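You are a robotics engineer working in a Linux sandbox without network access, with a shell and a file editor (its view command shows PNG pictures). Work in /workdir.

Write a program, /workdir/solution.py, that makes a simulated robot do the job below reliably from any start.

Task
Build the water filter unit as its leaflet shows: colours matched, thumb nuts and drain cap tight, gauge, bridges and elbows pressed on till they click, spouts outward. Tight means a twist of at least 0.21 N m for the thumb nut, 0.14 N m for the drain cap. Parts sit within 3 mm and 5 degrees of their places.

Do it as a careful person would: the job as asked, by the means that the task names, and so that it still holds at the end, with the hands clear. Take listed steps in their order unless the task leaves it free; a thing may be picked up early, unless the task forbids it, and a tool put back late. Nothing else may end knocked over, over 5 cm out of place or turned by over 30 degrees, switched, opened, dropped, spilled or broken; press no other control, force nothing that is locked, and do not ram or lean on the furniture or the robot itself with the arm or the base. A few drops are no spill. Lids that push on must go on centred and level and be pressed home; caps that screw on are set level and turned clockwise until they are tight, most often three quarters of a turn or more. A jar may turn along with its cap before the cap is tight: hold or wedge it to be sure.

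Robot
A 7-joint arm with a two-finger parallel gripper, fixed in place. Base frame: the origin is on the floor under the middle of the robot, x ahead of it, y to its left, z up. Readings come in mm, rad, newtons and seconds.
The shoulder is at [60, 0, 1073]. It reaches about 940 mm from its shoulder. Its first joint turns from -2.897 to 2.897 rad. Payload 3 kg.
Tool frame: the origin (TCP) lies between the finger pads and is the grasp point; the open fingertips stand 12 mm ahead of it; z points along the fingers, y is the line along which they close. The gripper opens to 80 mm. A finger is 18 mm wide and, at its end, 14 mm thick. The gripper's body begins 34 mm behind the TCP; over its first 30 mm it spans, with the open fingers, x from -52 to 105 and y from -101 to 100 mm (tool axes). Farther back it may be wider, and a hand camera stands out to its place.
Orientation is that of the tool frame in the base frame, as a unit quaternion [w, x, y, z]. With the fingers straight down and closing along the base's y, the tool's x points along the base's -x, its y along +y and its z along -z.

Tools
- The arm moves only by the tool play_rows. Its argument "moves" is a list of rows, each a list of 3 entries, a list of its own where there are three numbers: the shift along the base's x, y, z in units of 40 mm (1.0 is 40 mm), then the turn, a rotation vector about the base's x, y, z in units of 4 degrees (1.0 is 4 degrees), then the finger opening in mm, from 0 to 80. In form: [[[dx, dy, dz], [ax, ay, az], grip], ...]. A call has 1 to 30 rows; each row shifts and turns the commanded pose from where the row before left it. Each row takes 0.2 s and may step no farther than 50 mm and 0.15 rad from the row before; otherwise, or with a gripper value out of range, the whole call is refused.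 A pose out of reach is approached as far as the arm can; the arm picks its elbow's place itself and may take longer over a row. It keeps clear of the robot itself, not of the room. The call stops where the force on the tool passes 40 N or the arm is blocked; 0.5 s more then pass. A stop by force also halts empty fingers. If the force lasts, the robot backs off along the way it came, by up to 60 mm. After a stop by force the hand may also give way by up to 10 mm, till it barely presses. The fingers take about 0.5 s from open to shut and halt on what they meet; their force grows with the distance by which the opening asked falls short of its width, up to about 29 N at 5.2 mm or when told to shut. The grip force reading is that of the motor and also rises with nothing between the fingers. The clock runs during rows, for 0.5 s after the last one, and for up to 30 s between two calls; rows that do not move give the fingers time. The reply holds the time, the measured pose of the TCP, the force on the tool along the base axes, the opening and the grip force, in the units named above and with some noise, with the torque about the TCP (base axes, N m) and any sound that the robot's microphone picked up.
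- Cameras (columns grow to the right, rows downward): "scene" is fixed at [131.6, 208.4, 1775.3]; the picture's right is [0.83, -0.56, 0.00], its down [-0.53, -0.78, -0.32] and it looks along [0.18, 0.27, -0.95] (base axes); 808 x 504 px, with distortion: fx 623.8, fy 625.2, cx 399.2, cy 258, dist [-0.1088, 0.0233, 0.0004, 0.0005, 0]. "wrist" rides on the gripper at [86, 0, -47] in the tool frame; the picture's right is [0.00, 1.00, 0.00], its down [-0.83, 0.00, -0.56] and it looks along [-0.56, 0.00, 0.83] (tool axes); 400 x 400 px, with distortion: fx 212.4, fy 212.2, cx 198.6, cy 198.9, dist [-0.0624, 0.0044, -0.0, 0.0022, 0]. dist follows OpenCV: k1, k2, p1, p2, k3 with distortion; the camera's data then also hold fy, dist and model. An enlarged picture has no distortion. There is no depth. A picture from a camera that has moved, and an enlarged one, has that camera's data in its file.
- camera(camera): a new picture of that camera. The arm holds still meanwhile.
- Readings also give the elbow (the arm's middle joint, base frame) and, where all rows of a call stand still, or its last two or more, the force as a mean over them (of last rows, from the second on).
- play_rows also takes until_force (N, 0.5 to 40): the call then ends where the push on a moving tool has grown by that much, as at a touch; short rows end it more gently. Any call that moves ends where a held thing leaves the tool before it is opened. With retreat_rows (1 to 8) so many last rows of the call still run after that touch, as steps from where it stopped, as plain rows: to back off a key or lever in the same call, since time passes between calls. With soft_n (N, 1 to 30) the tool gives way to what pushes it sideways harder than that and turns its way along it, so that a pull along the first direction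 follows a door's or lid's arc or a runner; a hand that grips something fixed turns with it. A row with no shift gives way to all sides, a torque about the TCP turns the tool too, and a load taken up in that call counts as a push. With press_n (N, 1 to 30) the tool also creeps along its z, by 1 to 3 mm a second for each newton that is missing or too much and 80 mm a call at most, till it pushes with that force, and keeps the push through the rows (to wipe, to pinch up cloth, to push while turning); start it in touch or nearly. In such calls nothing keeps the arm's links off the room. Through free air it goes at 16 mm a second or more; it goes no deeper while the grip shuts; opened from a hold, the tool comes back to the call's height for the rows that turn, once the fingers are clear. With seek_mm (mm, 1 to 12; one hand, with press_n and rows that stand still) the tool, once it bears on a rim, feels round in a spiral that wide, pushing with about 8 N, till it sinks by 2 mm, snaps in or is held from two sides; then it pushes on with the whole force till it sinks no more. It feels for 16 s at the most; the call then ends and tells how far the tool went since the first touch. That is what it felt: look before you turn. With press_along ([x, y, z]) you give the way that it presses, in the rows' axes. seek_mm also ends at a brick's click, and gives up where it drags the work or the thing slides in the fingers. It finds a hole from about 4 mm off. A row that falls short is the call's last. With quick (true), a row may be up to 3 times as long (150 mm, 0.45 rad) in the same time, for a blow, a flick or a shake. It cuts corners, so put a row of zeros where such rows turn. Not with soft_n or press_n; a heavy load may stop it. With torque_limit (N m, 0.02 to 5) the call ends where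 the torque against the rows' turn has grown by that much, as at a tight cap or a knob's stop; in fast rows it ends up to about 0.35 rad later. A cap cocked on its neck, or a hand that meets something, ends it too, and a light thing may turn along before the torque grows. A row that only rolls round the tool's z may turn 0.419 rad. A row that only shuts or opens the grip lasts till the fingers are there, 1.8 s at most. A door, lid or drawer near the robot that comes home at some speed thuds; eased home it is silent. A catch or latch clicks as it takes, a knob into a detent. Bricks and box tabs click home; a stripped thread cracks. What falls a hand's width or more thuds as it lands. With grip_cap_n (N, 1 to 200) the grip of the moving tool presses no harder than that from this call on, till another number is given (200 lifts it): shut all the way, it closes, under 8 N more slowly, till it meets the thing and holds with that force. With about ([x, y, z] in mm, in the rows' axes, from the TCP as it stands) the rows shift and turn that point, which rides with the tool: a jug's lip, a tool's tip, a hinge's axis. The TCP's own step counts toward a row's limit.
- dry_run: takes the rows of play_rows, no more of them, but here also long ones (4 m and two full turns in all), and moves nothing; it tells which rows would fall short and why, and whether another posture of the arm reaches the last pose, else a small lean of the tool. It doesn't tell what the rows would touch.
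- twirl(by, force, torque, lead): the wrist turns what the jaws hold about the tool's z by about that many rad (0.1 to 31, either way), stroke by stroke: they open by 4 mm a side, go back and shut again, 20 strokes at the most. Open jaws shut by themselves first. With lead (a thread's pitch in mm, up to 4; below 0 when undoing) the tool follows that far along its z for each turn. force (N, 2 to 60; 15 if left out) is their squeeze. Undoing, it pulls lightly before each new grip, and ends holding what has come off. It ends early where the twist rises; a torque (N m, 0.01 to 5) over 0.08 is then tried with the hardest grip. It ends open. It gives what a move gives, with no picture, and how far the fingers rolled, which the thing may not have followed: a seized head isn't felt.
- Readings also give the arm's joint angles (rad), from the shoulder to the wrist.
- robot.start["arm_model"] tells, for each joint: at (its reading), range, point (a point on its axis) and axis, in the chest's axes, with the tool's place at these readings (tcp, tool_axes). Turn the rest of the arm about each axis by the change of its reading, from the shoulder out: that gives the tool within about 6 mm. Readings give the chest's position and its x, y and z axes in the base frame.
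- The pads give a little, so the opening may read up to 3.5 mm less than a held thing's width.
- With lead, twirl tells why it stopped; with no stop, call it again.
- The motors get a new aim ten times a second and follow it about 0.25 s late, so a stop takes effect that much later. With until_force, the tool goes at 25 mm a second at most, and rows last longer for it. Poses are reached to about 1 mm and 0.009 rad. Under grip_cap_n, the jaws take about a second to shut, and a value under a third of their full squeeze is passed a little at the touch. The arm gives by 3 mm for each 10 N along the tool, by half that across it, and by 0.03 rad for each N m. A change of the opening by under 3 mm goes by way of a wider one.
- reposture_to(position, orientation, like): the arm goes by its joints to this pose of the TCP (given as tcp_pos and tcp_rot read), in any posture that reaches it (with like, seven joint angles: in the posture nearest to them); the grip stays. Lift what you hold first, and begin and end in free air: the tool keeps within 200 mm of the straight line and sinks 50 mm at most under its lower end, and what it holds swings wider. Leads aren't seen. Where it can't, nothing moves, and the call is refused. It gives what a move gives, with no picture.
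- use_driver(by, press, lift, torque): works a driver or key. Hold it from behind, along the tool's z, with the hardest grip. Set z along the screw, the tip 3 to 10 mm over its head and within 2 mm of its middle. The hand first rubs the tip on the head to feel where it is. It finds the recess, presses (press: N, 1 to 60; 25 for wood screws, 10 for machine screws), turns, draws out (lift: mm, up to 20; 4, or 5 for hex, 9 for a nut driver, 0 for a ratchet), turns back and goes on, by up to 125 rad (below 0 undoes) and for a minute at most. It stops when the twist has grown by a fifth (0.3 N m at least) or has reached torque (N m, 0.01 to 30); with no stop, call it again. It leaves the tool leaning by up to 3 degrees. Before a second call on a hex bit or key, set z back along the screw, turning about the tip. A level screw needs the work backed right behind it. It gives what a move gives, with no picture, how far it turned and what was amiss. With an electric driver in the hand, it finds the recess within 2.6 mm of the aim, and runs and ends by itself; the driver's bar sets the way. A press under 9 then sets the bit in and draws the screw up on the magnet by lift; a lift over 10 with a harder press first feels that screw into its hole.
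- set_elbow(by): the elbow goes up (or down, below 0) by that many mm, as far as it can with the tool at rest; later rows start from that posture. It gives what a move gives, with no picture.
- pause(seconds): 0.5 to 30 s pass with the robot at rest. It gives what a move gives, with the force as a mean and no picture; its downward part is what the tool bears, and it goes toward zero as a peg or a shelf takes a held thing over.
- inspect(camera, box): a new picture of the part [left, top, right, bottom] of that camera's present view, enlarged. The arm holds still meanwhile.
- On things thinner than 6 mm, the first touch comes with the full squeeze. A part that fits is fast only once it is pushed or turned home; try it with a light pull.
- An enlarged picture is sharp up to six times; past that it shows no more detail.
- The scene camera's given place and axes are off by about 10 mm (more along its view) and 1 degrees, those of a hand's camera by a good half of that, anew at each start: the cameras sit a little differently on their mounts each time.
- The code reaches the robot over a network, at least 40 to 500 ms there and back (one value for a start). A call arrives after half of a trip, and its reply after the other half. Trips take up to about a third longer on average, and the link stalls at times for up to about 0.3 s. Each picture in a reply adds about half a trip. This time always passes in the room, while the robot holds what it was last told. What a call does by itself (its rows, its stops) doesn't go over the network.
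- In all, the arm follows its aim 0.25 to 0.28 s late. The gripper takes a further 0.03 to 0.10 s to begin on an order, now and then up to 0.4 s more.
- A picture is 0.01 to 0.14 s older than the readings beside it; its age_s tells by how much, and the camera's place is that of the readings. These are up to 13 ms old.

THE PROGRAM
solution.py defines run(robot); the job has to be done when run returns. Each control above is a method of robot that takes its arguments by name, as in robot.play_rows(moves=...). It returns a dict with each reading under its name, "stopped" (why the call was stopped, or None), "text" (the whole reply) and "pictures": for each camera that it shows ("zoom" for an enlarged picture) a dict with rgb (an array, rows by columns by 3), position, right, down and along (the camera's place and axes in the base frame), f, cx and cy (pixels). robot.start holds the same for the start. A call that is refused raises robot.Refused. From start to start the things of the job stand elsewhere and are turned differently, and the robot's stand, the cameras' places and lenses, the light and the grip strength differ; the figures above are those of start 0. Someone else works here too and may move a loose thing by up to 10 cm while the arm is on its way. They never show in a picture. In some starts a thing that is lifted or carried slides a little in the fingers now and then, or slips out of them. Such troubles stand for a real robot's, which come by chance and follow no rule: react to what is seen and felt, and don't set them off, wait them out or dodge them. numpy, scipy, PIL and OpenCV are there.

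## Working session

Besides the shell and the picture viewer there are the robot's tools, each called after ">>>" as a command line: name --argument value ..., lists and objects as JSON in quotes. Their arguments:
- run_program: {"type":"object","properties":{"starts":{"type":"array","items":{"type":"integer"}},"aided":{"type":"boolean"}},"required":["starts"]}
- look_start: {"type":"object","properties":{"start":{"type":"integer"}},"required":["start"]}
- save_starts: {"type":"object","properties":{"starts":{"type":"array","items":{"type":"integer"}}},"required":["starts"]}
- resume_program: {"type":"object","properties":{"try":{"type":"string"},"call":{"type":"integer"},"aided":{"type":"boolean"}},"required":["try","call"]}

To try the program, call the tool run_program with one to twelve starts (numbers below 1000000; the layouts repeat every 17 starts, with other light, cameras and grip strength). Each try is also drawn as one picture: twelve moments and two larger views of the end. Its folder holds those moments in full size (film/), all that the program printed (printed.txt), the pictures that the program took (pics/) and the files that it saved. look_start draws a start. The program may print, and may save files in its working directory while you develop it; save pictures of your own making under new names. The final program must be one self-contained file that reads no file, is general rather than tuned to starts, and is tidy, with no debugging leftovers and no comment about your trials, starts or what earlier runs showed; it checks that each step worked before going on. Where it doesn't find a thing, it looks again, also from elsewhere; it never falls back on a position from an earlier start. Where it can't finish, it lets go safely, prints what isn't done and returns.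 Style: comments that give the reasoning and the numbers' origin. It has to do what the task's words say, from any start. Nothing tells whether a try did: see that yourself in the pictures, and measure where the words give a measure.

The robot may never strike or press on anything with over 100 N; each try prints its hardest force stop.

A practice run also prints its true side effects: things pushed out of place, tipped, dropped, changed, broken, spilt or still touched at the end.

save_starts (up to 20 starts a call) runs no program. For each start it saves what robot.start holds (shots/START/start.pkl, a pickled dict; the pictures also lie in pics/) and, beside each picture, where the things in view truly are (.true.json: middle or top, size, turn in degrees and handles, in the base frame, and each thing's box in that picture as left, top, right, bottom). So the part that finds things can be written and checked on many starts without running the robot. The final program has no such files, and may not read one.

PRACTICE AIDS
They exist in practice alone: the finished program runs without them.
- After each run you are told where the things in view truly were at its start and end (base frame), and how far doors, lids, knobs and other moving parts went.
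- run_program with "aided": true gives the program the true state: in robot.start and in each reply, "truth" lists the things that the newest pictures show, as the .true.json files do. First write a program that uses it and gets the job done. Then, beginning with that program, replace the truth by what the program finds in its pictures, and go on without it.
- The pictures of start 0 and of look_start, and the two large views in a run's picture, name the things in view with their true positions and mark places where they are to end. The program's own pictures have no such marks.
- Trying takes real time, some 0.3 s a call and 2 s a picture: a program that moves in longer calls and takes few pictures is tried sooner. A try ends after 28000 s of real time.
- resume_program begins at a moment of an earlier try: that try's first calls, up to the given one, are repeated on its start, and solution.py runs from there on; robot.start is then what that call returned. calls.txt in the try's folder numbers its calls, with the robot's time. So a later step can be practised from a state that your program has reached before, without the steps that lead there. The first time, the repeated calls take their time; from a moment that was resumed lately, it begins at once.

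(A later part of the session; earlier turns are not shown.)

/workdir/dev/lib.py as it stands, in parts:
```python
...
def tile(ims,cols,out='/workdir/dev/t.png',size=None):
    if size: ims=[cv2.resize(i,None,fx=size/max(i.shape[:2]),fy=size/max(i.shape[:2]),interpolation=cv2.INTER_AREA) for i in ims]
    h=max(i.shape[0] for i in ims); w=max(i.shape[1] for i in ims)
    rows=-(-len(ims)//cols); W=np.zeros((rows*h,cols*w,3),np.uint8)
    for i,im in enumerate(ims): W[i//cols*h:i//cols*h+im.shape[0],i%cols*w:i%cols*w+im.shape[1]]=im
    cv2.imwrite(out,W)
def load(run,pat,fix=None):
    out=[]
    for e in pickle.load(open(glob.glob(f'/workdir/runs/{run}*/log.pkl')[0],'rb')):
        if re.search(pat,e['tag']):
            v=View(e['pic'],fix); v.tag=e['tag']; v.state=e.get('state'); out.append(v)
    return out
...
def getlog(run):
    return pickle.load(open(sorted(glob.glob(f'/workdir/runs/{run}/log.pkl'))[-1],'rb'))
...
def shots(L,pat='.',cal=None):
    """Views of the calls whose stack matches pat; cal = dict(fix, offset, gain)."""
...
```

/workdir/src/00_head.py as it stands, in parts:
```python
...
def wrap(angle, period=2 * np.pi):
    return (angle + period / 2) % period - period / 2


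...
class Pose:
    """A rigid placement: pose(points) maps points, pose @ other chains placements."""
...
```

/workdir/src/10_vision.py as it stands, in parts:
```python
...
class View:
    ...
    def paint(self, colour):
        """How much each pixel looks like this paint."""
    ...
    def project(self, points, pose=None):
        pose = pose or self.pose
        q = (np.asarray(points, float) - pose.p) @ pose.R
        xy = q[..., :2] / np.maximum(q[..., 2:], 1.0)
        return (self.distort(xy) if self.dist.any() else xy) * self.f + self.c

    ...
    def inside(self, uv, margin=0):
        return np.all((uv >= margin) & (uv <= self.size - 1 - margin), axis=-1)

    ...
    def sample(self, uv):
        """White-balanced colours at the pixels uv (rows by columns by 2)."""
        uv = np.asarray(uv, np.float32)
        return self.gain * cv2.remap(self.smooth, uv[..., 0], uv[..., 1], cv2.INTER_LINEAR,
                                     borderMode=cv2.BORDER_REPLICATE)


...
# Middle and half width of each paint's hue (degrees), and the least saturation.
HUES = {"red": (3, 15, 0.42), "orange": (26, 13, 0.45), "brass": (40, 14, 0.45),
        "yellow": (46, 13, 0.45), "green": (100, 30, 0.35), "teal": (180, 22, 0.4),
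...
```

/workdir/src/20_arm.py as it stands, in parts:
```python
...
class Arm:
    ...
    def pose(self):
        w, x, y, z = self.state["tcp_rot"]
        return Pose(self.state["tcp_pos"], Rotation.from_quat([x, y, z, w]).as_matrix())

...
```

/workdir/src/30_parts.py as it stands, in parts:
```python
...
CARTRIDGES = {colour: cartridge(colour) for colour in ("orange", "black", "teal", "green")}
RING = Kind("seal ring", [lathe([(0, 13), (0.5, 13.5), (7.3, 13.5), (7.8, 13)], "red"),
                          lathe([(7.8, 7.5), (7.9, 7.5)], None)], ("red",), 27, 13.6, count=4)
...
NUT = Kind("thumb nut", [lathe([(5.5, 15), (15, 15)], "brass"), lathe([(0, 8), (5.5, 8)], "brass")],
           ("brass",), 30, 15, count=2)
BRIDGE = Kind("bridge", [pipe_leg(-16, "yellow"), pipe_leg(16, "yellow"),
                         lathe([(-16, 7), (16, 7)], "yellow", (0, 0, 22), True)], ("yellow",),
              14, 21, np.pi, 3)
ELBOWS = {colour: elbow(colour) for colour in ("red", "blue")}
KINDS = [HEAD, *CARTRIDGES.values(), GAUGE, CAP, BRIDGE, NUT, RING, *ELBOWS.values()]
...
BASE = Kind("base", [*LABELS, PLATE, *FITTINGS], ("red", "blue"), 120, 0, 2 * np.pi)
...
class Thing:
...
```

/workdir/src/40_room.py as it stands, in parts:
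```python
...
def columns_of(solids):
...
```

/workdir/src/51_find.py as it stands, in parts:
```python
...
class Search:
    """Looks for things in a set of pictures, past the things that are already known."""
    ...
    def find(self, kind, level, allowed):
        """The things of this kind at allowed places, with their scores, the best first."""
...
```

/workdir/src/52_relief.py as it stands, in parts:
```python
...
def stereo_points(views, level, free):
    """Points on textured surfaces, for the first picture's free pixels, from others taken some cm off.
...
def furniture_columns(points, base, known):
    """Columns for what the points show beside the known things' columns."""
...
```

>>> run_program --starts '[6,7,8,9,10,11,12,13,14,15,16]' --aided true

```text
start 6: the program ran to its end; ended at 132 s after 121 calls; force stops 0; side effects: none; picture: runs/018_start6/film.png
truly, at the start (base frame, mm): filter base middle [322.0, 435.0, 841.0], turned -45.0 degrees; sediment cartridge middle [452.0, 503.0, 814.0], turned -144.0 degrees; carbon cartridge middle [178.0, 624.0, 814.0], turned 90.0 degrees; membrane cartridge middle [545.0, 378.0, 814.0], turned -46.0 degrees; mineral cartridge middle [218.0, 704.0, 814.0], turned 147.0 degrees; seal ring middle [342.0, 608.0, 744.0], turned 50.0 degrees; seal ring middle [375.0, 568.0, 744.0], turned 50.0 degrees; seal ring middle [5.0, 451.0, 744.0], turned 50.0 degrees; seal ring middle [52.0, 666.0, 744.0], turned 164.0 degrees; filter head middle [240.0, 354.0, 757.0], turned -45.0 degrees; pressure gauge middle [247.0, 211.0, 754.0], turned 139.0 degrees; drain cap middle [405.0, 173.0, 749.0], turned -35.0 degrees; thumb nut middle [679.0, 447.0, 748.0], turned -158.0 degrees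; thumb nut middle [515.0, 266.0, 748.0], turned -125.0 degrees; bridge pipe middle [109.0, 534.0, 755.0], turned 67.0 degrees; bridge pipe middle [150.0, 287.0, 755.0], turned 93.0 degrees
truly, at the end (base frame, mm): filter base middle [322.0, 435.0, 841.0], turned -45.0 degrees; sediment cartridge middle [452.0, 503.0, 814.0], turned -144.0 degrees; carbon cartridge middle [178.0, 624.0, 814.0], turned 90.0 degrees; membrane cartridge middle [545.0, 378.0, 814.0], turned -46.0 degrees; mineral cartridge middle [218.0, 704.0, 814.0], turned 147.0 degrees; seal ring middle [342.0, 608.0, 744.0], turned 50.0 degrees; seal ring middle [375.0, 568.0, 744.0], turned 50.0 degrees; seal ring middle [5.0, 451.0, 744.0], turned 50.0 degrees; seal ring middle [52.0, 666.0, 744.0], turned 164.0 degrees; filter head middle [240.0, 354.0, 757.0], turned -45.0 degrees; pressure gauge middle [247.0, 211.0, 754.0], turned 139.0 degrees; thumb nut middle [679.0, 447.0, 748.0], turned -158.0 degrees; bridge pipe middle [109.0, 534.0, 755.0], turned 67.0 degrees; bridge pipe middle [150.0, 287.0, 755.0], turned 93.0 degrees; bridge pipe middle [170.0, 342.0, 755.0], turned 153.0 degrees; inlet elbow middle [416.0, 246.0, 755.0], turned -130.0 degrees
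[321.33 434.84 740.11] -44.85412806653676 [-0.05 -1.69 12.21  0.   -0.01 -0.01]
head [np.float64(0.81), np.float64(0.11)]; orange cartridge [np.float64(0.92), np.float64(0.21)]; black cartridge [np.float64(0.91), np.float64(0.57)]; teal cartridge [np.float64(0.9)]; green cartridge [np.float64(0.86), 0]; gauge [np.float64(0.98), np.float64(0.61)]; drain cap [np.float64(0.91), np.float64(0.44)]; bridge [np.float64(0.84), np.float64(0.79), np.float64(0.78), np.float64(0.39)]; thumb nut [np.float64(0.86), np.float64(0.83), np.float64(0.25)]; seal ring [np.float64(0.71), np.float64(0.64), np.float64(0.61), np.float64(0.5), np.float64(0.29)]; red elbow [np.float64(0.85), np.float64(0.43)]; blue elbow [np.float64(0.9), np.float64(0.31)]; ('orange', 'black', 'teal', 'green') 24
cpu 80 s, calls 122, pictures 38

start 7: the program ran to its end; ended at 166 s after 119 calls; force stops 0; side effects: none; picture: runs/018_start7/film.png
truly, at the start (base frame, mm): filter base middle [374.0, 450.0, 841.0], turned -45.0 degrees; sediment cartridge middle [654.0, 338.0, 814.0], turned -34.0 degrees; carbon cartridge middle [435.0, 554.0, 814.0], turned 162.0 degrees; membrane cartridge middle [737.0, 419.0, 814.0], turned -110.0 degrees; mineral cartridge middle [309.0, 728.0, 814.0], turned 31.0 degrees; seal ring middle [270.0, 274.0, 744.0], turned 17.0 degrees; seal ring middle [131.0, 578.0, 744.0], turned 79.0 degrees; seal ring middle [364.0, 636.0, 744.0], turned 126.0 degrees; seal ring middle [196.0, 470.0, 744.0], turned -28.0 degrees; filter head middle [332.0, 297.0, 757.0], turned -46.0 degrees; pressure gauge middle [515.0, 246.0, 754.0], turned 18.0 degrees; drain cap middle [331.0, 211.0, 749.0], turned 69.0 degrees; thumb nut middle [525.0, 461.0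, 748.0], turned 103.0 degrees; thumb nut middle [589.0, 415.0, 748.0], turned -25.0 degrees; bridge pipe middle [19.0, 565.0, 755.0], turned 53.0 degrees; bridge pipe middle [145.0, 433.0, 755.0], turned 161.0 degrees
truly, at the end (base frame, mm): filter base middle [374.0, 450.0, 841.0], turned -45.0 degrees; sediment cartridge middle [654.0, 338.0, 814.0], turned -34.0 degrees; carbon cartridge middle [435.0, 554.0, 814.0], turned 162.0 degrees; membrane cartridge middle [737.0, 419.0, 814.0], turned -110.0 degrees; mineral cartridge middle [309.0, 728.0, 814.0], turned 31.0 degrees; seal ring middle [270.0, 274.0, 744.0], turned 17.0 degrees; seal ring middle [131.0, 578.0, 744.0], turned 79.0 degrees; seal ring middle [364.0, 636.0, 744.0], turned 126.0 degrees; seal ring middle [196.0, 470.0, 744.0], turned -28.0 degrees; filter head middle [332.0, 297.0, 757.0], turned -46.0 degrees; thumb nut middle [525.0, 461.0, 748.0], turned 103.0 degrees; thumb nut middle [589.0, 415.0, 748.0], turned -25.0 degrees; bridge pipe middle [19.0, 565.0, 755.0], turned 53.0 degrees; bridge pipe middle [145.0, 433.0, 755.0], turned 161.0 degrees; bridge pipe middle [92.0, 500.0, 755.0], turned 164.0 degrees; inlet elbow middle [535.0, 316.0, 755.0], turned 171.0 degrees
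[374.29 449.75 740.06] -44.399793905202834 [-1.19 -5.56  5.23  0.    0.    0.  ]
head [np.float64(0.79)]; orange cartridge [np.float64(0.93), np.float64(0.2)]; black cartridge [np.float64(0.77), np.float64(0.21)]; teal cartridge [np.float64(0.91)]; green cartridge [np.float64(0.78)]; gauge [np.float64(0.99), np.float64(0.55)]; drain cap [np.float64(0.87), np.float64(0.52)]; bridge [np.float64(0.76), np.float64(0.76), np.float64(0.73), np.float64(0.42)]; thumb nut [np.float64(0.84), np.float64(0.83), np.float64(0.45)]; seal ring [np.float64(0.64), np.float64(0.58), np.float64(0.53), np.float64(0.47), np.float64(0.4)]; red elbow [np.float64(0.82), np.float64(0.46)]; blue elbow [np.float64(0.85), np.float64(0.31)]; ('orange', 'black', 'teal', 'green') 24
cpu 86 s, calls 120, pictures 38

start 8: the program ran to its end; ended at 166 s after 119 calls; force stops 0; side effects: none; picture: runs/018_start8/film.png
truly, at the start (base frame, mm): filter base middle [274.0, 582.0, 841.0], turned 0.0 degrees; sediment cartridge middle [459.0, 747.0, 814.0], turned 12.0 degrees; carbon cartridge middle [37.0, 441.0, 814.0], turned -121.0 degrees; membrane cartridge middle [513.0, 643.0, 814.0], turned 88.0 degrees; mineral cartridge middle [20.0, 641.0, 814.0], turned 140.0 degrees; seal ring middle [129.0, 408.0, 744.0], turned 24.0 degrees; seal ring middle [252.0, 715.0, 744.0], turned -162.0 degrees; seal ring middle [-58.0, 502.0, 744.0], turned 152.0 degrees; seal ring middle [68.0, 372.0, 744.0], turned 172.0 degrees; filter head middle [327.0, 466.0, 757.0], turned 3.0 degrees; pressure gauge middle [468.0, 380.0, 754.0], turned 84.0 degrees; drain cap middle [529.0, 746.0, 749.0], turned 2.0 degrees; thumb nut middle [421.0, 680.0, 748.0], turned -15.0 degrees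; thumb nut middle [542.0, 572.0, 748.0], turned -2.0 degrees; bridge pipe middle [79.0, 534.0, 755.0], turned 99.0 degrees; bridge pipe middle [126.0, 473.0, 755.0], turned -76.0 degrees
truly, at the end (base frame, mm): filter base middle [274.0, 582.0, 841.0], turned 0.0 degrees; sediment cartridge middle [459.0, 747.0, 814.0], turned 12.0 degrees; carbon cartridge middle [37.0, 441.0, 814.0], turned -121.0 degrees; membrane cartridge middle [513.0, 643.0, 814.0], turned 88.0 degrees; mineral cartridge middle [20.0, 641.0, 814.0], turned 140.0 degrees; seal ring middle [129.0, 408.0, 744.0], turned 24.0 degrees; seal ring middle [252.0, 715.0, 744.0], turned -162.0 degrees; seal ring middle [-58.0, 502.0, 744.0], turned 152.0 degrees; seal ring middle [68.0, 372.0, 744.0], turned 172.0 degrees; filter head middle [327.0, 466.0, 757.0], turned 3.0 degrees; pressure gauge middle [468.0, 380.0, 754.0], turned 84.0 degrees; drain cap middle [529.0, 746.0, 749.0], turned 2.0 degrees; thumb nut middle [421.0, 680.0, 748.0], turned -15.0 degrees; thumb nut middle [542.0, 572.0, 748.0], turned -2.0 degrees; bridge pipe middle [79.0, 534.0, 755.0], turned 99.0 degrees; bridge pipe middle [126.0, 473.0, 755.0], turned -76.0 degrees
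[273.92 582.02 739.79] 0.31456205826534717 [ 2.8  -3.94 -0.72  0.    0.   -0.01]
head [np.float64(0.83)]; orange cartridge [np.float64(0.9), np.float64(0.23)]; black cartridge [np.float64(0.96), np.float64(0.35)]; teal cartridge [np.float64(0.92), np.float64(0.14)]; green cartridge [np.float64(0.91), np.float64(-0.11)]; gauge [np.float64(1.0), np.float64(0.34)]; drain cap [np.float64(0.85), np.float64(0.49)]; bridge [np.float64(0.93), np.float64(0.87), np.float64(0.85)]; thumb nut [np.float64(0.9), np.float64(0.88), np.float64(0.41)]; seal ring [np.float64(0.86), np.float64(0.8), np.float64(0.8), np.float64(0.67), np.float64(0.38)]; red elbow [np.float64(0.89), np.float64(0.37)]; blue elbow [np.float64(0.83), np.float64(0.12)]; ('orange', 'black', 'teal', 'green') 24
cpu 87 s, calls 120, pictures 38

start 9: the program ran to its end; ended at 141 s after 120 calls; force stops 0; side effects: none; picture: runs/018_start9/film.png
truly, at the start (base frame, mm): filter base middle [605.0, 364.0, 841.0], turned -45.0 degrees; sediment cartridge middle [725.0, 434.0, 814.0], turned 170.0 degrees; carbon cartridge middle [390.0, 592.0, 814.0], turned -130.0 degrees; membrane cartridge middle [762.0, 181.0, 814.0], turned -62.0 degrees; mineral cartridge middle [485.0, 562.0, 814.0], turned 54.0 degrees; seal ring middle [378.0, 302.0, 744.0], turned 165.0 degrees; seal ring middle [404.0, 427.0, 744.0], turned 42.0 degrees; seal ring middle [498.0, 629.0, 744.0], turned 134.0 degrees; seal ring middle [290.0, 529.0, 744.0], turned 90.0 degrees; filter head middle [532.0, 282.0, 757.0], turned -49.0 degrees; pressure gauge middle [812.0, 261.0, 754.0], turned -37.0 degrees; drain cap middle [667.0, 143.0, 749.0], turned -44.0 degrees; thumb nut middle [861.0, 321.0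, 748.0], turned 110.0 degrees; thumb nut middle [744.0, 360.0, 748.0], turned 45.0 degrees; bridge pipe middle [415.0, 512.0, 755.0], turned -164.0 degrees; bridge pipe middle [591.0, 88.0, 755.0], turned -111.0 degrees
truly, at the end (base frame, mm): filter base middle [605.0, 364.0, 841.0], turned -45.0 degrees; sediment cartridge middle [725.0, 434.0, 814.0], turned 170.0 degrees; carbon cartridge middle [390.0, 592.0, 814.0], turned -130.0 degrees; membrane cartridge middle [762.0, 181.0, 814.0], turned -62.0 degrees; mineral cartridge middle [485.0, 562.0, 814.0], turned 54.0 degrees; seal ring middle [378.0, 302.0, 744.0], turned 165.0 degrees; seal ring middle [404.0, 427.0, 744.0], turned 42.0 degrees; seal ring middle [498.0, 629.0, 744.0], turned 134.0 degrees; seal ring middle [290.0, 529.0, 744.0], turned 90.0 degrees; filter head middle [532.0, 282.0, 757.0], turned -49.0 degrees; pressure gauge middle [812.0, 261.0, 754.0], turned -37.0 degrees; drain cap middle [667.0, 143.0, 749.0], turned -44.0 degrees; thumb nut middle [861.0, 321.0, 748.0], turned 110.0 degrees; thumb nut middle [744.0, 360.0, 748.0], turned 45.0 degrees; bridge pipe middle [415.0, 512.0, 755.0], turned -164.0 degrees; bridge pipe middle [591.0, 88.0, 755.0], turned -111.0 degrees
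[604.95 363.9  740.26] -45.008826093473274 [-4.46 -4.16 10.58  0.01 -0.01 -0.  ]
head [np.float64(0.82)]; orange cartridge [np.float64(0.96), np.float64(0.31)]; black cartridge [np.float64(0.87), np.float64(0.26)]; teal cartridge [np.float64(0.86)]; green cartridge [np.float64(0.92)]; gauge [np.float64(1.0), np.float64(0.2)]; drain cap [np.float64(0.93), np.float64(0.43)]; bridge [np.float64(0.92), np.float64(0.91), np.float64(0.87), np.float64(0.41)]; thumb nut [np.float64(0.83), np.float64(0.82), np.float64(0.47)]; seal ring [np.float64(0.79), np.float64(0.77), np.float64(0.65), np.float64(0.58), np.float64(0.29)]; red elbow [np.float64(0.82), np.float64(0.51)]; blue elbow [np.float64(0.82), np.float64(0.25)]; ('orange', 'black', 'teal', 'green') 24
cpu 74 s, calls 121, pictures 38

start 10: the program ran to its end; ended at 164 s after 119 calls; force stops 0; side effects: none; picture: runs/018_start10/film.png
truly, at the start (base frame, mm): filter base middle [589.0, 228.0, 841.0], turned -46.0 degrees; sediment cartridge middle [712.0, 284.0, 814.0], turned -43.0 degrees; carbon cartridge middle [296.0, 285.0, 814.0], turned -177.0 degrees; membrane cartridge middle [922.0, 248.0, 814.0], turned -89.0 degrees; mineral cartridge middle [483.0, 403.0, 814.0], turned 137.0 degrees; seal ring middle [481.0, 49.0, 744.0], turned 25.0 degrees; seal ring middle [413.0, 372.0, 744.0], turned -104.0 degrees; seal ring middle [312.0, 389.0, 744.0], turned 149.0 degrees; seal ring middle [232.0, 315.0, 744.0], turned 132.0 degrees; filter head middle [483.0, 182.0, 757.0], turned -45.0 degrees; pressure gauge middle [693.0, 7.0, 754.0], turned -37.0 degrees; drain cap middle [854.0, 215.0, 749.0], turned 143.0 degrees; thumb nut middle [624.0, 30.0, 748.0], turned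 76.0 degrees; thumb nut middle [745.0, 80.0, 748.0], turned -17.0 degrees; bridge pipe middle [412.0, 489.0, 755.0], turned 31.0 degrees; bridge pipe middle [404.0, 114.0, 755.0], turned -144.0 degrees
truly, at the end (base frame, mm): filter base middle [589.0, 228.0, 841.0], turned -46.0 degrees; sediment cartridge middle [712.0, 284.0, 814.0], turned -43.0 degrees; carbon cartridge middle [296.0, 285.0, 814.0], turned -177.0 degrees; membrane cartridge middle [922.0, 248.0, 814.0], turned -89.0 degrees; mineral cartridge middle [483.0, 403.0, 814.0], turned 137.0 degrees; seal ring middle [481.0, 49.0, 744.0], turned 25.0 degrees; seal ring middle [413.0, 372.0, 744.0], turned -104.0 degrees; seal ring middle [312.0, 389.0, 744.0], turned 149.0 degrees; seal ring middle [232.0, 315.0, 744.0], turned 132.0 degrees; filter head middle [483.0, 182.0, 757.0], turned -45.0 degrees; pressure gauge middle [693.0, 7.0, 754.0], turned -37.0 degrees; drain cap middle [854.0, 215.0, 749.0], turned 143.0 degrees; thumb nut middle [624.0, 30.0, 748.0], turned 76.0 degrees; thumb nut middle [745.0, 80.0, 748.0], turned -17.0 degrees; bridge pipe middle [412.0, 489.0, 755.0], turned 31.0 degrees; bridge pipe middle [404.0, 114.0, 755.0], turned -144.0 degrees
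[588.67 229.27 739.57] -45.61735476718539 [  6.24  -4.44 -16.55   0.01  -0.    -0.01]
head [np.float64(0.81)]; orange cartridge [np.float64(0.92), np.float64(0.37)]; black cartridge [np.float64(0.94), np.float64(0.34)]; teal cartridge [np.float64(0.88), np.float64(-0.09)]; green cartridge [np.float64(0.81)]; gauge [np.float64(0.99), np.float64(0.39)]; drain cap [np.float64(0.92), np.float64(0.49)]; bridge [np.float64(0.89), np.float64(0.87), np.float64(0.86), np.float64(0.35)]; thumb nut [np.float64(0.87), np.float64(0.87), np.float64(0.35)]; seal ring [np.float64(0.82), np.float64(0.69), np.float64(0.65), np.float64(0.64), np.float64(0.41)]; red elbow [np.float64(0.84), np.float64(0.35)]; blue elbow [np.float64(0.82), np.float64(0.16)]; ('orange', 'black', 'teal', 'green') 24
cpu 89 s, calls 120, pictures 38

start 11: the program ran to its end; ended at 138 s after 119 calls; force stops 0; side effects: none; picture: runs/018_start11/film.png
truly, at the start (base frame, mm): filter base middle [318.0, 495.0, 841.0], turned -44.0 degrees; sediment cartridge middle [487.0, 483.0, 814.0], turned 150.0 degrees; carbon cartridge middle [239.0, 777.0, 814.0], turned -39.0 degrees; membrane cartridge middle [590.0, 419.0, 814.0], turned -53.0 degrees; mineral cartridge middle [70.0, 706.0, 814.0], turned -113.0 degrees; seal ring middle [62.0, 499.0, 744.0], turned 149.0 degrees; seal ring middle [159.0, 673.0, 744.0], turned -71.0 degrees; seal ring middle [138.0, 613.0, 744.0], turned 173.0 degrees; seal ring middle [270.0, 727.0, 744.0], turned -137.0 degrees; filter head middle [237.0, 414.0, 757.0], turned -43.0 degrees; pressure gauge middle [357.0, 240.0, 754.0], turned -22.0 degrees; drain cap middle [361.0, 679.0, 749.0], turned 74.0 degrees; thumb nut middle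 [529.0, 376.0, 748.0], turned -67.0 degrees; thumb nut middle [285.0, 274.0, 748.0], turned -88.0 degrees; bridge pipe middle [80.0, 573.0, 755.0], turned 13.0 degrees; bridge pipe middle [439.0, 549.0, 755.0], turned -76.0 degrees
truly, at the end (base frame, mm): filter base middle [318.0, 495.0, 841.0], turned -44.0 degrees; sediment cartridge middle [487.0, 483.0, 814.0], turned 150.0 degrees; carbon cartridge middle [239.0, 777.0, 814.0], turned -39.0 degrees; membrane cartridge middle [590.0, 419.0, 814.0], turned -53.0 degrees; mineral cartridge middle [70.0, 706.0, 814.0], turned -113.0 degrees; seal ring middle [62.0, 499.0, 744.0], turned 149.0 degrees; seal ring middle [159.0, 673.0, 744.0], turned -71.0 degrees; seal ring middle [138.0, 613.0, 744.0], turned 173.0 degrees; seal ring middle [270.0, 727.0, 744.0], turned -137.0 degrees; filter head middle [237.0, 414.0, 757.0], turned -43.0 degrees; drain cap middle [361.0, 679.0, 749.0], turned 74.0 degrees; thumb nut middle [529.0, 376.0, 748.0], turned -67.0 degrees; bridge pipe middle [80.0, 573.0, 755.0], turned 13.0 degrees; bridge pipe middle [439.0, 549.0, 755.0], turned -76.0 degrees; bridge pipe middle [141.0, 415.0, 755.0], turned -39.0 degrees; outlet elbow middle [465.0, 324.0, 755.0], turned 57.0 degrees
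[317.95 495.38 739.98] -43.94088175404422 [ 3.07 -1.14 -5.3   0.01  0.01  0.  ]
head [np.float64(0.79)]; orange cartridge [np.float64(0.94), np.float64(0.21)]; black cartridge [np.float64(0.84), np.float64(0.3)]; teal cartridge [np.float64(0.89)]; green cartridge [np.float64(0.8)]; gauge [np.float64(0.99), np.float64(0.53)]; drain cap [np.float64(0.92), np.float64(0.49)]; bridge [np.float64(0.89), np.float64(0.8), np.float64(0.8), np.float64(0.35)]; thumb nut [np.float64(0.87), np.float64(0.86), np.float64(0.27)]; seal ring [np.float64(0.65), np.float64(0.64), np.float64(0.63), np.float64(0.61), np.float64(0.34)]; red elbow [np.float64(0.87), np.float64(0.44)]; blue elbow [np.float64(0.89), np.float64(0.31)]; ('orange', 'black', 'teal', 'green') 24
cpu 93 s, calls 120, pictures 38

start 12: the program ran to its end; ended at 133 s after 120 calls; force stops 0; side effects: none; picture: runs/018_start12/film.png
truly, at the start (base frame, mm): filter base middle [633.0, 315.0, 841.0], turned -46.0 degrees; sediment cartridge middle [841.0, 266.0, 814.0], turned 73.0 degrees; carbon cartridge middle [320.0, 410.0, 814.0], turned -178.0 degrees; membrane cartridge middle [813.0, 147.0, 814.0], turned -26.0 degrees; mineral cartridge middle [574.0, 535.0, 814.0], turned -26.0 degrees; seal ring middle [456.0, 245.0, 744.0], turned -65.0 degrees; seal ring middle [632.0, 465.0, 744.0], turned -138.0 degrees; seal ring middle [469.0, 452.0, 744.0], turned -123.0 degrees; seal ring middle [362.0, 319.0, 744.0], turned -44.0 degrees; filter head middle [543.0, 251.0, 757.0], turned -42.0 degrees; pressure gauge middle [741.0, 46.0, 754.0], turned -158.0 degrees; drain cap middle [797.0, 337.0, 749.0], turned 115.0 degrees; thumb nut middle [683.0, 445.0, 748.0], turned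 -98.0 degrees; thumb nut middle [702.0, 5.0, 748.0], turned -141.0 degrees; bridge pipe middle [501.0, 601.0, 755.0], turned -134.0 degrees; bridge pipe middle [558.0, 131.0, 755.0], turned 46.0 degrees
truly, at the end (base frame, mm): filter base middle [633.0, 315.0, 841.0], turned -46.0 degrees; sediment cartridge middle [841.0, 266.0, 814.0], turned 73.0 degrees; carbon cartridge middle [320.0, 410.0, 814.0], turned -178.0 degrees; membrane cartridge middle [813.0, 147.0, 814.0], turned -26.0 degrees; mineral cartridge middle [574.0, 535.0, 814.0], turned -26.0 degrees; seal ring middle [456.0, 245.0, 744.0], turned -65.0 degrees; seal ring middle [632.0, 465.0, 744.0], turned -138.0 degrees; seal ring middle [469.0, 452.0, 744.0], turned -123.0 degrees; seal ring middle [362.0, 319.0, 744.0], turned -44.0 degrees; filter head middle [543.0, 251.0, 757.0], turned -42.0 degrees; pressure gauge middle [741.0, 46.0, 754.0], turned -158.0 degrees; drain cap middle [797.0, 337.0, 749.0], turned 115.0 degrees; thumb nut middle [683.0, 445.0, 748.0], turned -98.0 degrees; thumb nut middle [702.0, 5.0, 748.0], turned -141.0 degrees; bridge pipe middle [501.0, 601.0, 755.0], turned -134.0 degrees; bridge pipe middle [558.0, 131.0, 755.0], turned 46.0 degrees
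[633.06 315.48 739.8 ] -46.55554068353746 [-0.95  1.56  4.15  0.   -0.01  0.  ]
head [np.float64(0.81)]; orange cartridge [np.float64(0.95), np.float64(0.34)]; black cartridge [np.float64(0.79), np.float64(0.3)]; teal cartridge [np.float64(0.97), 0]; green cartridge [np.float64(0.84)]; gauge [np.float64(0.97), np.float64(0.51)]; drain cap [np.float64(0.91), np.float64(0.43)]; bridge [np.float64(0.93), np.float64(0.92), np.float64(0.87), np.float64(0.41)]; thumb nut [np.float64(0.87), np.float64(0.85), np.float64(0.47)]; seal ring [np.float64(0.83), np.float64(0.81), np.float64(0.8), np.float64(0.77), np.float64(0.5)]; red elbow [np.float64(0.92), np.float64(0.34)]; blue elbow [np.float64(0.86), np.float64(0.28)]; ('orange', 'black', 'teal', 'green') 24
cpu 86 s, calls 121, pictures 38

start 13: the program ran to its end; ended at 147 s after 119 calls; force stops 0; side effects: none; picture: runs/018_start13/film.png
truly, at the start (base frame, mm): filter base middle [392.0, 506.0, 841.0], turned -45.0 degrees; sediment cartridge middle [558.0, 493.0, 814.0], turned -81.0 degrees; carbon cartridge middle [75.0, 666.0, 814.0], turned -88.0 degrees; membrane cartridge middle [444.0, 154.0, 814.0], turned 61.0 degrees; mineral cartridge middle [243.0, 715.0, 814.0], turned -128.0 degrees; seal ring middle [169.0, 617.0, 744.0], turned 41.0 degrees; seal ring middle [48.0, 549.0, 744.0], turned -6.0 degrees; seal ring middle [444.0, 603.0, 744.0], turned -26.0 degrees; seal ring middle [105.0, 576.0, 744.0], turned -19.0 degrees; filter head middle [314.0, 426.0, 757.0], turned -44.0 degrees; pressure gauge middle [509.0, 322.0, 754.0], turned -38.0 degrees; drain cap middle [620.0, 409.0, 749.0], turned 172.0 degrees; thumb nut middle [447.0, 286.0, 748.0], turned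 -141.0 degrees; thumb nut middle [578.0, 352.0, 748.0], turned 157.0 degrees; bridge pipe middle [196.0, 455.0, 755.0], turned -79.0 degrees; bridge pipe middle [303.0, 342.0, 755.0], turned 156.0 degrees
truly, at the end (base frame, mm): filter base middle [392.0, 506.0, 841.0], turned -45.0 degrees; sediment cartridge middle [558.0, 493.0, 814.0], turned -81.0 degrees; carbon cartridge middle [75.0, 666.0, 814.0], turned -88.0 degrees; membrane cartridge middle [444.0, 154.0, 814.0], turned 61.0 degrees; mineral cartridge middle [243.0, 715.0, 814.0], turned -128.0 degrees; seal ring middle [169.0, 617.0, 744.0], turned 41.0 degrees; seal ring middle [48.0, 549.0, 744.0], turned -6.0 degrees; seal ring middle [444.0, 603.0, 744.0], turned -26.0 degrees; seal ring middle [105.0, 576.0, 744.0], turned -19.0 degrees; filter head middle [314.0, 426.0, 757.0], turned -44.0 degrees; pressure gauge middle [509.0, 322.0, 754.0], turned -38.0 degrees; drain cap middle [620.0, 409.0, 749.0], turned 172.0 degrees; thumb nut middle [578.0, 352.0, 748.0], turned 157.0 degrees; bridge pipe middle [196.0, 455.0, 755.0], turned -79.0 degrees; bridge pipe middle [684.0, 412.0, 755.0], turned 124.0 degrees; outlet elbow middle [504.0, 247.0, 755.0], turned 84.0 degrees
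[392.36 505.16 739.65] -45.30035154276315 [  1.09  -1.13 -11.86   0.01   0.     0.01]
head [np.float64(0.77), np.float64(0.2)]; orange cartridge [np.float64(0.89), np.float64(0.18)]; black cartridge [np.float64(0.97), np.float64(0.26)]; teal cartridge [np.float64(0.91)]; green cartridge [np.float64(0.86), np.float64(-0.02)]; gauge [np.float64(0.99), np.float64(0.24)]; drain cap [np.float64(0.94), np.float64(0.49)]; bridge [np.float64(0.89), np.float64(0.86), np.float64(0.78), np.float64(0.33)]; thumb nut [np.float64(0.89), np.float64(0.89), np.float64(0.21)]; seal ring [np.float64(0.66), np.float64(0.64), np.float64(0.59), np.float64(0.58), np.float64(0.27)]; red elbow [np.float64(0.85), np.float64(0.45)]; blue elbow [np.float64(0.88), np.float64(0.27)]; ('orange', 'black', 'teal', 'green') 24
cpu 92 s, calls 120, pictures 38

start 14: the program ran to its end; ended at 138 s after 119 calls; force stops 0; side effects: none; picture: runs/018_start14/film.png
truly, at the start (base frame, mm): filter base middle [560.0, 254.0, 841.0], turned -46.0 degrees; sediment cartridge middle [864.0, 212.0, 814.0], turned 141.0 degrees; carbon cartridge middle [596.0, 408.0, 814.0], turned 154.0 degrees; membrane cartridge middle [809.0, 139.0, 814.0], turned -136.0 degrees; mineral cartridge middle [531.0, 478.0, 814.0], turned 164.0 degrees; seal ring middle [277.0, 292.0, 744.0], turned 116.0 degrees; seal ring middle [325.0, 428.0, 744.0], turned 0.0 degrees; seal ring middle [351.0, 203.0, 744.0], turned -74.0 degrees; seal ring middle [289.0, 382.0, 744.0], turned 46.0 degrees; filter head middle [486.0, 174.0, 757.0], turned -47.0 degrees; pressure gauge middle [555.0, -7.0, 754.0], turned -170.0 degrees; drain cap middle [648.0, 333.0, 749.0], turned 25.0 degrees; thumb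 nut middle [638.0, -12.0, 748.0], turned -54.0 degrees; thumb nut middle [733.0, 232.0, 748.0], turned 120.0 degrees; bridge pipe middle [402.0, 164.0, 755.0], turned 137.0 degrees; bridge pipe middle [335.0, 320.0, 755.0], turned -90.0 degrees
truly, at the end (base frame, mm): filter base middle [560.0, 254.0, 841.0], turned -46.0 degrees; sediment cartridge middle [864.0, 212.0, 814.0], turned 141.0 degrees; carbon cartridge middle [596.0, 408.0, 814.0], turned 154.0 degrees; membrane cartridge middle [809.0, 139.0, 814.0], turned -136.0 degrees; mineral cartridge middle [531.0, 478.0, 814.0], turned 164.0 degrees; seal ring middle [277.0, 292.0, 744.0], turned 116.0 degrees; seal ring middle [325.0, 428.0, 744.0], turned 0.0 degrees; seal ring middle [351.0, 203.0, 744.0], turned -74.0 degrees; seal ring middle [289.0, 382.0, 744.0], turned 46.0 degrees; filter head middle [486.0, 174.0, 757.0], turned -47.0 degrees; pressure gauge middle [555.0, -7.0, 754.0], turned -170.0 degrees; drain cap middle [648.0, 333.0, 749.0], turned 25.0 degrees; thumb nut middle [638.0, -12.0, 748.0], turned -54.0 degrees; thumb nut middle [733.0, 232.0, 748.0], turned 120.0 degrees; bridge pipe middle [402.0, 164.0, 755.0], turned 137.0 degrees; bridge pipe middle [335.0, 320.0, 755.0], turned -90.0 degrees
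[559.72 253.75 739.47] -45.63435505683544 [-3.42 -3.07  9.47 -0.01 -0.   -0.  ]
head [np.float64(0.82), np.float64(0.23)]; orange cartridge [np.float64(0.87), np.float64(0.29)]; black cartridge [np.float64(0.68), np.float64(0.23)]; teal cartridge [np.float64(0.92)]; green cartridge [np.float64(0.81)]; gauge [np.float64(0.97), np.float64(0.46)]; drain cap [np.float64(0.89), np.float64(0.69)]; bridge [np.float64(0.88), np.float64(0.87), np.float64(0.83), np.float64(0.36)]; thumb nut [np.float64(0.82), np.float64(0.81), np.float64(0.46)]; seal ring [np.float64(0.74), np.float64(0.62), np.float64(0.61), np.float64(0.56), np.float64(0.47)]; red elbow [np.float64(0.86), np.float64(0.41)]; blue elbow [np.float64(0.87), np.float64(0.26)]; ('orange', 'black', 'teal', 'green') 24
cpu 83 s, calls 120, pictures 38

start 15: the program ran to its end; ended at 182 s after 118 calls; force stops 0; side effects: none; picture: runs/018_start15/film.png
truly, at the start (base frame, mm): filter base middle [196.0, 635.0, 841.0], turned 3.0 degrees; sediment cartridge middle [116.0, 755.0, 814.0], turned 50.0 degrees; carbon cartridge middle [149.0, 447.0, 814.0], turned -115.0 degrees; membrane cartridge middle [351.0, 767.0, 814.0], turned -25.0 degrees; mineral cartridge middle [40.0, 746.0, 814.0], turned 165.0 degrees; seal ring middle [-72.0, 629.0, 744.0], turned 19.0 degrees; seal ring middle [263.0, 442.0, 744.0], turned -41.0 degrees; seal ring middle [83.0, 426.0, 744.0], turned -118.0 degrees; seal ring middle [17.0, 485.0, 744.0], turned -104.0 degrees; filter head middle [220.0, 520.0, 757.0], turned 0.0 degrees; pressure gauge middle [444.0, 508.0, 754.0], turned 153.0 degrees; drain cap middle [342.0, 454.0, 749.0], turned -60.0 degrees; thumb nut middle [411.0, 628.0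, 748.0], turned -54.0 degrees; thumb nut middle [442.0, 690.0, 748.0], turned 53.0 degrees; bridge pipe middle [-105.0, 512.0, 755.0], turned 88.0 degrees; bridge pipe middle [-43.0, 516.0, 755.0], turned 104.0 degrees
truly, at the end (base frame, mm): filter base middle [196.0, 635.0, 841.0], turned 3.0 degrees; sediment cartridge middle [116.0, 755.0, 814.0], turned 50.0 degrees; carbon cartridge middle [149.0, 447.0, 814.0], turned -115.0 degrees; membrane cartridge middle [351.0, 767.0, 814.0], turned -25.0 degrees; mineral cartridge middle [40.0, 746.0, 814.0], turned 165.0 degrees; seal ring middle [-72.0, 629.0, 744.0], turned 19.0 degrees; seal ring middle [263.0, 442.0, 744.0], turned -41.0 degrees; seal ring middle [83.0, 426.0, 744.0], turned -118.0 degrees; seal ring middle [17.0, 485.0, 744.0], turned -104.0 degrees; filter head middle [220.0, 520.0, 757.0], turned 0.0 degrees; pressure gauge middle [444.0, 508.0, 754.0], turned 153.0 degrees; drain cap middle [342.0, 454.0, 749.0], turned -60.0 degrees; thumb nut middle [411.0, 628.0, 748.0], turned -54.0 degrees; thumb nut middle [442.0, 690.0, 748.0], turned 53.0 degrees; bridge pipe middle [-105.0, 512.0, 755.0], turned 88.0 degrees; bridge pipe middle [-43.0, 516.0, 755.0], turned 104.0 degrees
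[196.08 635.3  739.92] 2.7799441797250206 [ 1.5  -0.28  9.95  0.   -0.    0.  ]
head [np.float64(0.86)]; orange cartridge [np.float64(0.96), np.float64(0.38)]; black cartridge [np.float64(0.79), np.float64(0.36)]; teal cartridge [np.float64(0.88), np.float64(-0.06)]; green cartridge [np.float64(0.89), np.float64(-0.1)]; gauge [np.float64(0.98), np.float64(0.52)]; drain cap [np.float64(0.95), np.float64(0.47)]; bridge [np.float64(0.92), np.float64(0.88), np.float64(0.86)]; thumb nut [np.float64(0.9), np.float64(0.89), np.float64(0.31)]; seal ring [np.float64(0.91), np.float64(0.88), np.float64(0.82), np.float64(0.78), np.float64(0.45)]; red elbow [np.float64(0.88), np.float64(0.32)]; blue elbow [np.float64(0.84), np.float64(0.28)]; ('orange', 'black', 'teal', 'green') 24
cpu 89 s, calls 119, pictures 38

start 16: the program ran to its end; ended at 134 s after 120 calls; force stops 0; side effects: none; picture: runs/018_start16/film.png
truly, at the start (base frame, mm): filter base middle [640.0, 329.0, 841.0], turned -45.0 degrees; sediment cartridge middle [771.0, 349.0, 814.0], turned 48.0 degrees; carbon cartridge middle [559.0, 543.0, 814.0], turned -96.0 degrees; membrane cartridge middle [849.0, 232.0, 814.0], turned 65.0 degrees; mineral cartridge middle [330.0, 351.0, 814.0], turned 30.0 degrees; seal ring middle [585.0, 648.0, 744.0], turned 72.0 degrees; seal ring middle [672.0, 443.0, 744.0], turned 59.0 degrees; seal ring middle [367.0, 404.0, 744.0], turned -30.0 degrees; seal ring middle [473.0, 518.0, 744.0], turned 169.0 degrees; filter head middle [559.0, 247.0, 757.0], turned -45.0 degrees; pressure gauge middle [769.0, 151.0, 754.0], turned 167.0 degrees; drain cap middle [536.0, 172.0, 749.0], turned -32.0 degrees; thumb nut middle [659.0, 33.0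, 748.0], turned -164.0 degrees; thumb nut middle [702.0, -10.0, 748.0], turned -58.0 degrees; bridge pipe middle [407.0, 284.0, 755.0], turned 33.0 degrees; bridge pipe middle [714.0, 104.0, 755.0], turned -129.0 degrees
truly, at the end (base frame, mm): filter base middle [640.0, 329.0, 841.0], turned -45.0 degrees; sediment cartridge middle [771.0, 349.0, 814.0], turned 48.0 degrees; carbon cartridge middle [559.0, 543.0, 814.0], turned -96.0 degrees; membrane cartridge middle [849.0, 232.0, 814.0], turned 65.0 degrees; mineral cartridge middle [330.0, 351.0, 814.0], turned 30.0 degrees; seal ring middle [585.0, 648.0, 744.0], turned 72.0 degrees; seal ring middle [672.0, 443.0, 744.0], turned 59.0 degrees; seal ring middle [367.0, 404.0, 744.0], turned -30.0 degrees; seal ring middle [473.0, 518.0, 744.0], turned 169.0 degrees; filter head middle [559.0, 247.0, 757.0], turned -45.0 degrees; pressure gauge middle [769.0, 151.0, 754.0], turned 167.0 degrees; drain cap middle [536.0, 172.0, 749.0], turned -32.0 degrees; thumb nut middle [659.0, 33.0, 748.0], turned -164.0 degrees; thumb nut middle [702.0, -10.0, 748.0], turned -58.0 degrees; bridge pipe middle [407.0, 284.0, 755.0], turned 33.0 degrees; bridge pipe middle [714.0, 104.0, 755.0], turned -129.0 degrees
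[640.08 328.84 739.84] -44.79047572980013 [ 0.92  0.39  5.65 -0.01  0.   -0.01]
head [np.float64(0.83), np.float64(0.24)]; orange cartridge [np.float64(0.92), np.float64(0.27)]; black cartridge [np.float64(0.81), np.float64(0.27)]; teal cartridge [np.float64(0.89)]; green cartridge [np.float64(0.77), 0]; gauge [np.float64(1.0), np.float64(0.45)]; drain cap [np.float64(0.9), np.float64(0.48)]; bridge [np.float64(0.92), np.float64(0.9), np.float64(0.87), np.float64(0.34)]; thumb nut [np.float64(0.91), np.float64(0.88), np.float64(0.44)]; seal ring [np.float64(0.74), np.float64(0.73), np.float64(0.71), np.float64(0.71), np.float64(0.31)]; red elbow [np.float64(0.85), np.float64(0.35)]; blue elbow [np.float64(0.82), np.float64(0.25)]; ('orange', 'black', 'teal', 'green') 24
cpu 91 s, calls 121, pictures 38
```

```bash
cd /workdir && cat >> dev/lib.py <<'EOF'
KN={k.name:k for k in KINDS+[BASE]}
def runof(s): return '01%d_start%d'%(7 if s<6 else 8,s)
def things_of(run,L=None):
    import os
    f=f'/workdir/runs/{run}/known.pkl'
    return [Thing(KN[n],Pose(p,R)) for n,p,R in (pickle.load(open(f,'rb')) if os.path.exists(f) else (L or getlog(run))['things'])]
EOF
cat > dev/cs.py <<'EOF'
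exec(open('/workdir/dev/lib.py').read())
ims=[]
for s in range(17):
    run=runof(s); L=getlog(run); cal=L['survey']; V=shots(L,'survey',cal); K=things_of(run,L)
    out=[]
    for kind,pts in ((RING,[(10*np.cos(a),10*np.sin(a),7.8) for a in range(6)]),(NUT,[(9*np.cos(a),9*np.sin(a),15) for a in range(6)]),(BRIDGE,[(-16,0,30),(16,0,30),(0,0,29)]),(ELBOWS['red'],[(0,0,30)]),(CARTRIDGES['orange'],[(0,-10,60)])):
        C=np.vstack([v.sample(v.project(t.pose(pts))[None])[0] for t in K if t.kind is kind for v in V if v.inside(v.project(t.pose.p),10)])
        h=cv2.cvtColor(C[None].astype(np.float32)/255,cv2.COLOR_RGB2HSV)[0]; h[:,0]=wrap(h[:,0],360); h=h[h[:,1]>.2]
        out.append('%s h%3.0f s%.2f/%.2f v%.2f'%(kind.name[:4],np.median(h[:,0]),np.percentile(h[:,1],20),np.median(h[:,1]),np.median(h[:,2])))
    print(s,*out,sep=' | ')
    t=[t for t in K if t.kind is RING][0]; v=min(V,key=lambda v:np.linalg.norm(v.project(t.pose.p)-[200,150])); u=v.project(t.pose.p); r=14
    M=np.array([[70/r,0,70-u[0]*70/r],[0,70/r,70-u[1]*70/r]])
    ims.append(np.vstack([cv2.warpAffine(v.rgb[...,::-1],M,(140,140),flags=cv2.INTER_NEAREST),cv2.cvtColor((cv2.warpAffine(v.paint('red'),M,(140,140),flags=cv2.INTER_NEAREST)*255).astype(np.uint8),8)]))
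tile(ims,9)
EOF
python3 dev/cs.py
```

```text
0 | seal h  6 s0.48/0.50 v0.57 | thum h 38 s0.64/0.68 v0.43 | brid h 45 s0.56/0.65 v0.78 | red  h  3 s0.55/0.69 v0.67 | oran h 27 s0.82/0.82 v0.54
1 | seal h  8 s0.48/0.52 v0.47 | thum h 39 s0.64/0.68 v0.36 | brid h 46 s0.53/0.62 v0.66 | red  h  4 s0.59/0.74 v0.52 | oran h 28 s0.56/0.73 v0.48
2 | seal h  7 s0.50/0.54 v0.45 | thum h 38 s0.67/0.70 v0.32 | brid h 44 s0.59/0.71 v0.62 | red  h  4 s0.73/0.74 v0.55 | oran h 28 s0.56/0.72 v0.53
3 | seal h  5 s0.49/0.52 v0.45 | thum h 38 s0.67/0.69 v0.31 | brid h 44 s0.53/0.65 v0.63 | red  h  2 s0.44/0.62 v0.57 | oran h 27 s0.35/0.75 v0.41
4 | seal h  6 s0.51/0.53 v0.49 | thum h 37 s0.64/0.72 v0.36 | brid h 44 s0.57/0.67 v0.67 | red  h  4 s0.72/0.73 v0.55 | oran h 27 s0.82/0.83 v0.50
5 | seal h  6 s0.51/0.55 v0.45 | thum h 37 s0.63/0.67 v0.38 | brid h 43 s0.57/0.68 v0.62 | red  h  4 s0.72/0.73 v0.48 | oran h 27 s0.51/0.69 v0.42
6 | seal h  7 s0.47/0.51 v0.48 | thum h 39 s0.62/0.67 v0.37 | brid h 47 s0.49/0.58 v0.78 | red  h  4 s0.67/0.72 v0.57 | oran h 28 s0.64/0.77 v0.49
7 | seal h  6 s0.45/0.51 v0.50 | thum h 39 s0.62/0.66 v0.41 | brid h 47 s0.50/0.56 v0.82 | red  h  4 s0.67/0.71 v0.58 | oran h 27 s0.46/0.54 v0.59
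8 | seal h  8 s0.51/0.55 v0.50 | thum h 36 s0.69/0.73 v0.34 | brid h 43 s0.59/0.66 v0.70 | red  h  5 s0.72/0.74 v0.56 | oran h 27 s0.62/0.81 v0.61
9 | seal h  7 s0.48/0.52 v0.50 | thum h 39 s0.63/0.68 v0.34 | brid h 45 s0.64/0.70 v0.61 | red  h  4 s0.46/0.63 v0.58 | oran h 28 s0.48/0.68 v0.47
10 | seal h  8 s0.49/0.53 v0.50 | thum h 37 s0.67/0.72 v0.34 | brid h 44 s0.62/0.68 v0.71 | red  h  5 s0.72/0.74 v0.54 | oran h 27 s0.53/0.73 v0.57
11 | seal h  6 s0.49/0.52 v0.46 | thum h 38 s0.63/0.69 v0.34 | brid h 44 s0.53/0.61 v0.69 | red  h  4 s0.69/0.73 v0.53 | oran h 26 s0.58/0.78 v0.49
12 | seal h  7 s0.51/0.55 v0.39 | thum h 39 s0.64/0.70 v0.30 | brid h 44 s0.64/0.68 v0.57 | red  h  5 s0.72/0.76 v0.47 | oran h 27 s0.76/0.82 v0.42
13 | seal h  6 s0.45/0.49 v0.42 | thum h 40 s0.67/0.73 v0.26 | brid h 47 s0.53/0.67 v0.51 | red  h  5 s0.69/0.75 v0.42 | oran h 28 s0.60/0.76 v0.39
14 | seal h  7 s0.46/0.51 v0.46 | thum h 38 s0.63/0.70 v0.30 | brid h 45 s0.59/0.67 v0.62 | red  h  4 s0.69/0.73 v0.46 | oran h 27 s0.45/0.52 v0.50
15 | seal h  8 s0.53/0.57 v0.46 | thum h 37 s0.70/0.73 v0.30 | brid h 44 s0.57/0.63 v0.72 | red  h  4 s0.74/0.76 v0.51 | oran h 26 s0.52/0.83 v0.45
16 | seal h  7 s0.50/0.55 v0.46 | thum h 36 s0.70/0.74 v0.34 | brid h 43 s0.60/0.68 v0.63 | red  h  4 s0.70/0.74 v0.57 | oran h 27 s0.82/0.83 v0.56
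```

View /workdir/dev/t.png

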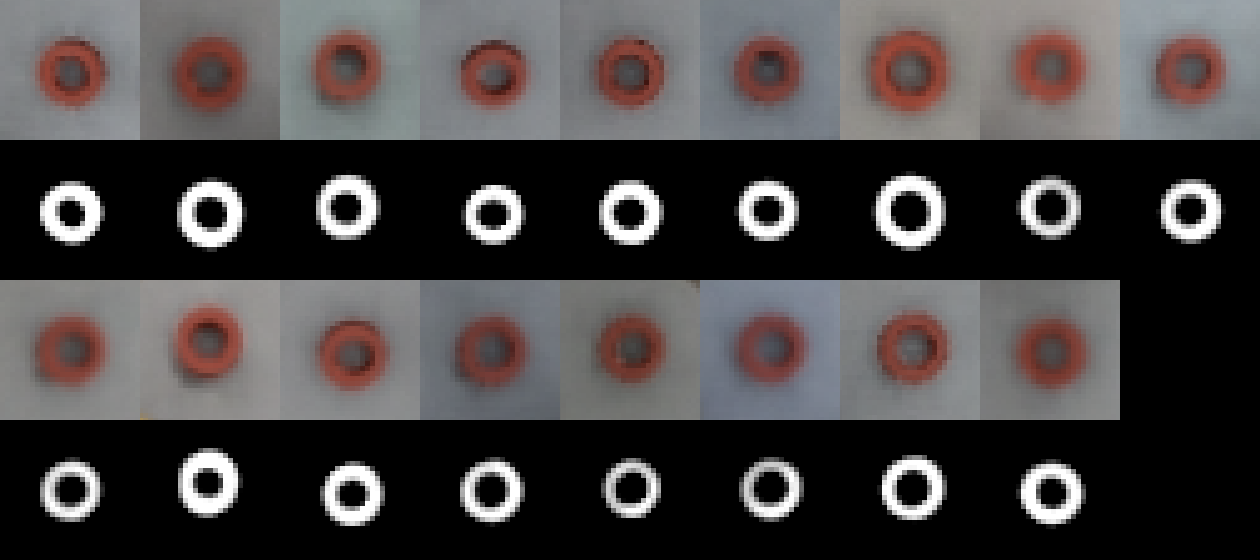

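```bash
cd /workdir && sed -i 's/"red": (3, 15, 0.42)/"red": (4, 14, 0.33)/' src/10_vision.py && cat > dev/fa.py <<'EOF'
exec(open('/workdir/dev/lib.py').read())
for s in map(int,sys.argv[1:]):
    run=runof(s); L=getlog(run); cal=L['survey']; B=Pose(*cal['base']); V=shots(L,'survey',cal)
    known=[Thing(BASE,B)]; out=[]
    for kind in KINDS:
        F=Search(V,known).find(kind,B.p[2],lambda p:np.linalg.norm(p-B.p)<520)
        sc=[x for x,_ in F]+[0]*5
        out.append('%s %.2f/%.2f'%(kind.name[:4],sc[kind.count-1],sc[kind.count]))
        known+=[th for x,th in F[:kind.count] if x>.6]
    free=Search(V,known).free
    P=np.vstack([stereo_points(V[i:i+3],B.p[2],free[V[i]]) for i in range(0,len(V),3)])
    F=furniture_columns(P,B,np.vstack([columns_of(k.solids) for k in known]))
    print(s,len(known),*out,flush=True)
    pickle.dump([(k.kind.name,k.pose.p,k.pose.R) for k in known],open(f'/workdir/runs/{run}/known.pkl','wb'))
    pickle.dump(dict(things=[(k.kind.name,k.pose.p,k.pose.R) for k in known],furniture=F,start={k:v for k,v in L['calls'][0][2].items() if k!='pictures'}),open(f'/workdir/dev/lay{s}.pkl','wb'))
EOF
export OMP_NUM_THREADS=1; (python3 dev/fa.py 0 1 2 3 4 5 6 7 8 > /tmp/a.txt & python3 dev/fa.py 9 10 11 12 13 14 15 16 > /tmp/b.txt; wait; cat /tmp/a.txt /tmp/b.txt)
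```

```text
Still running in the background as job /tmp/bash_jobs.1000/83f11ed32855 (pid 3488).
```

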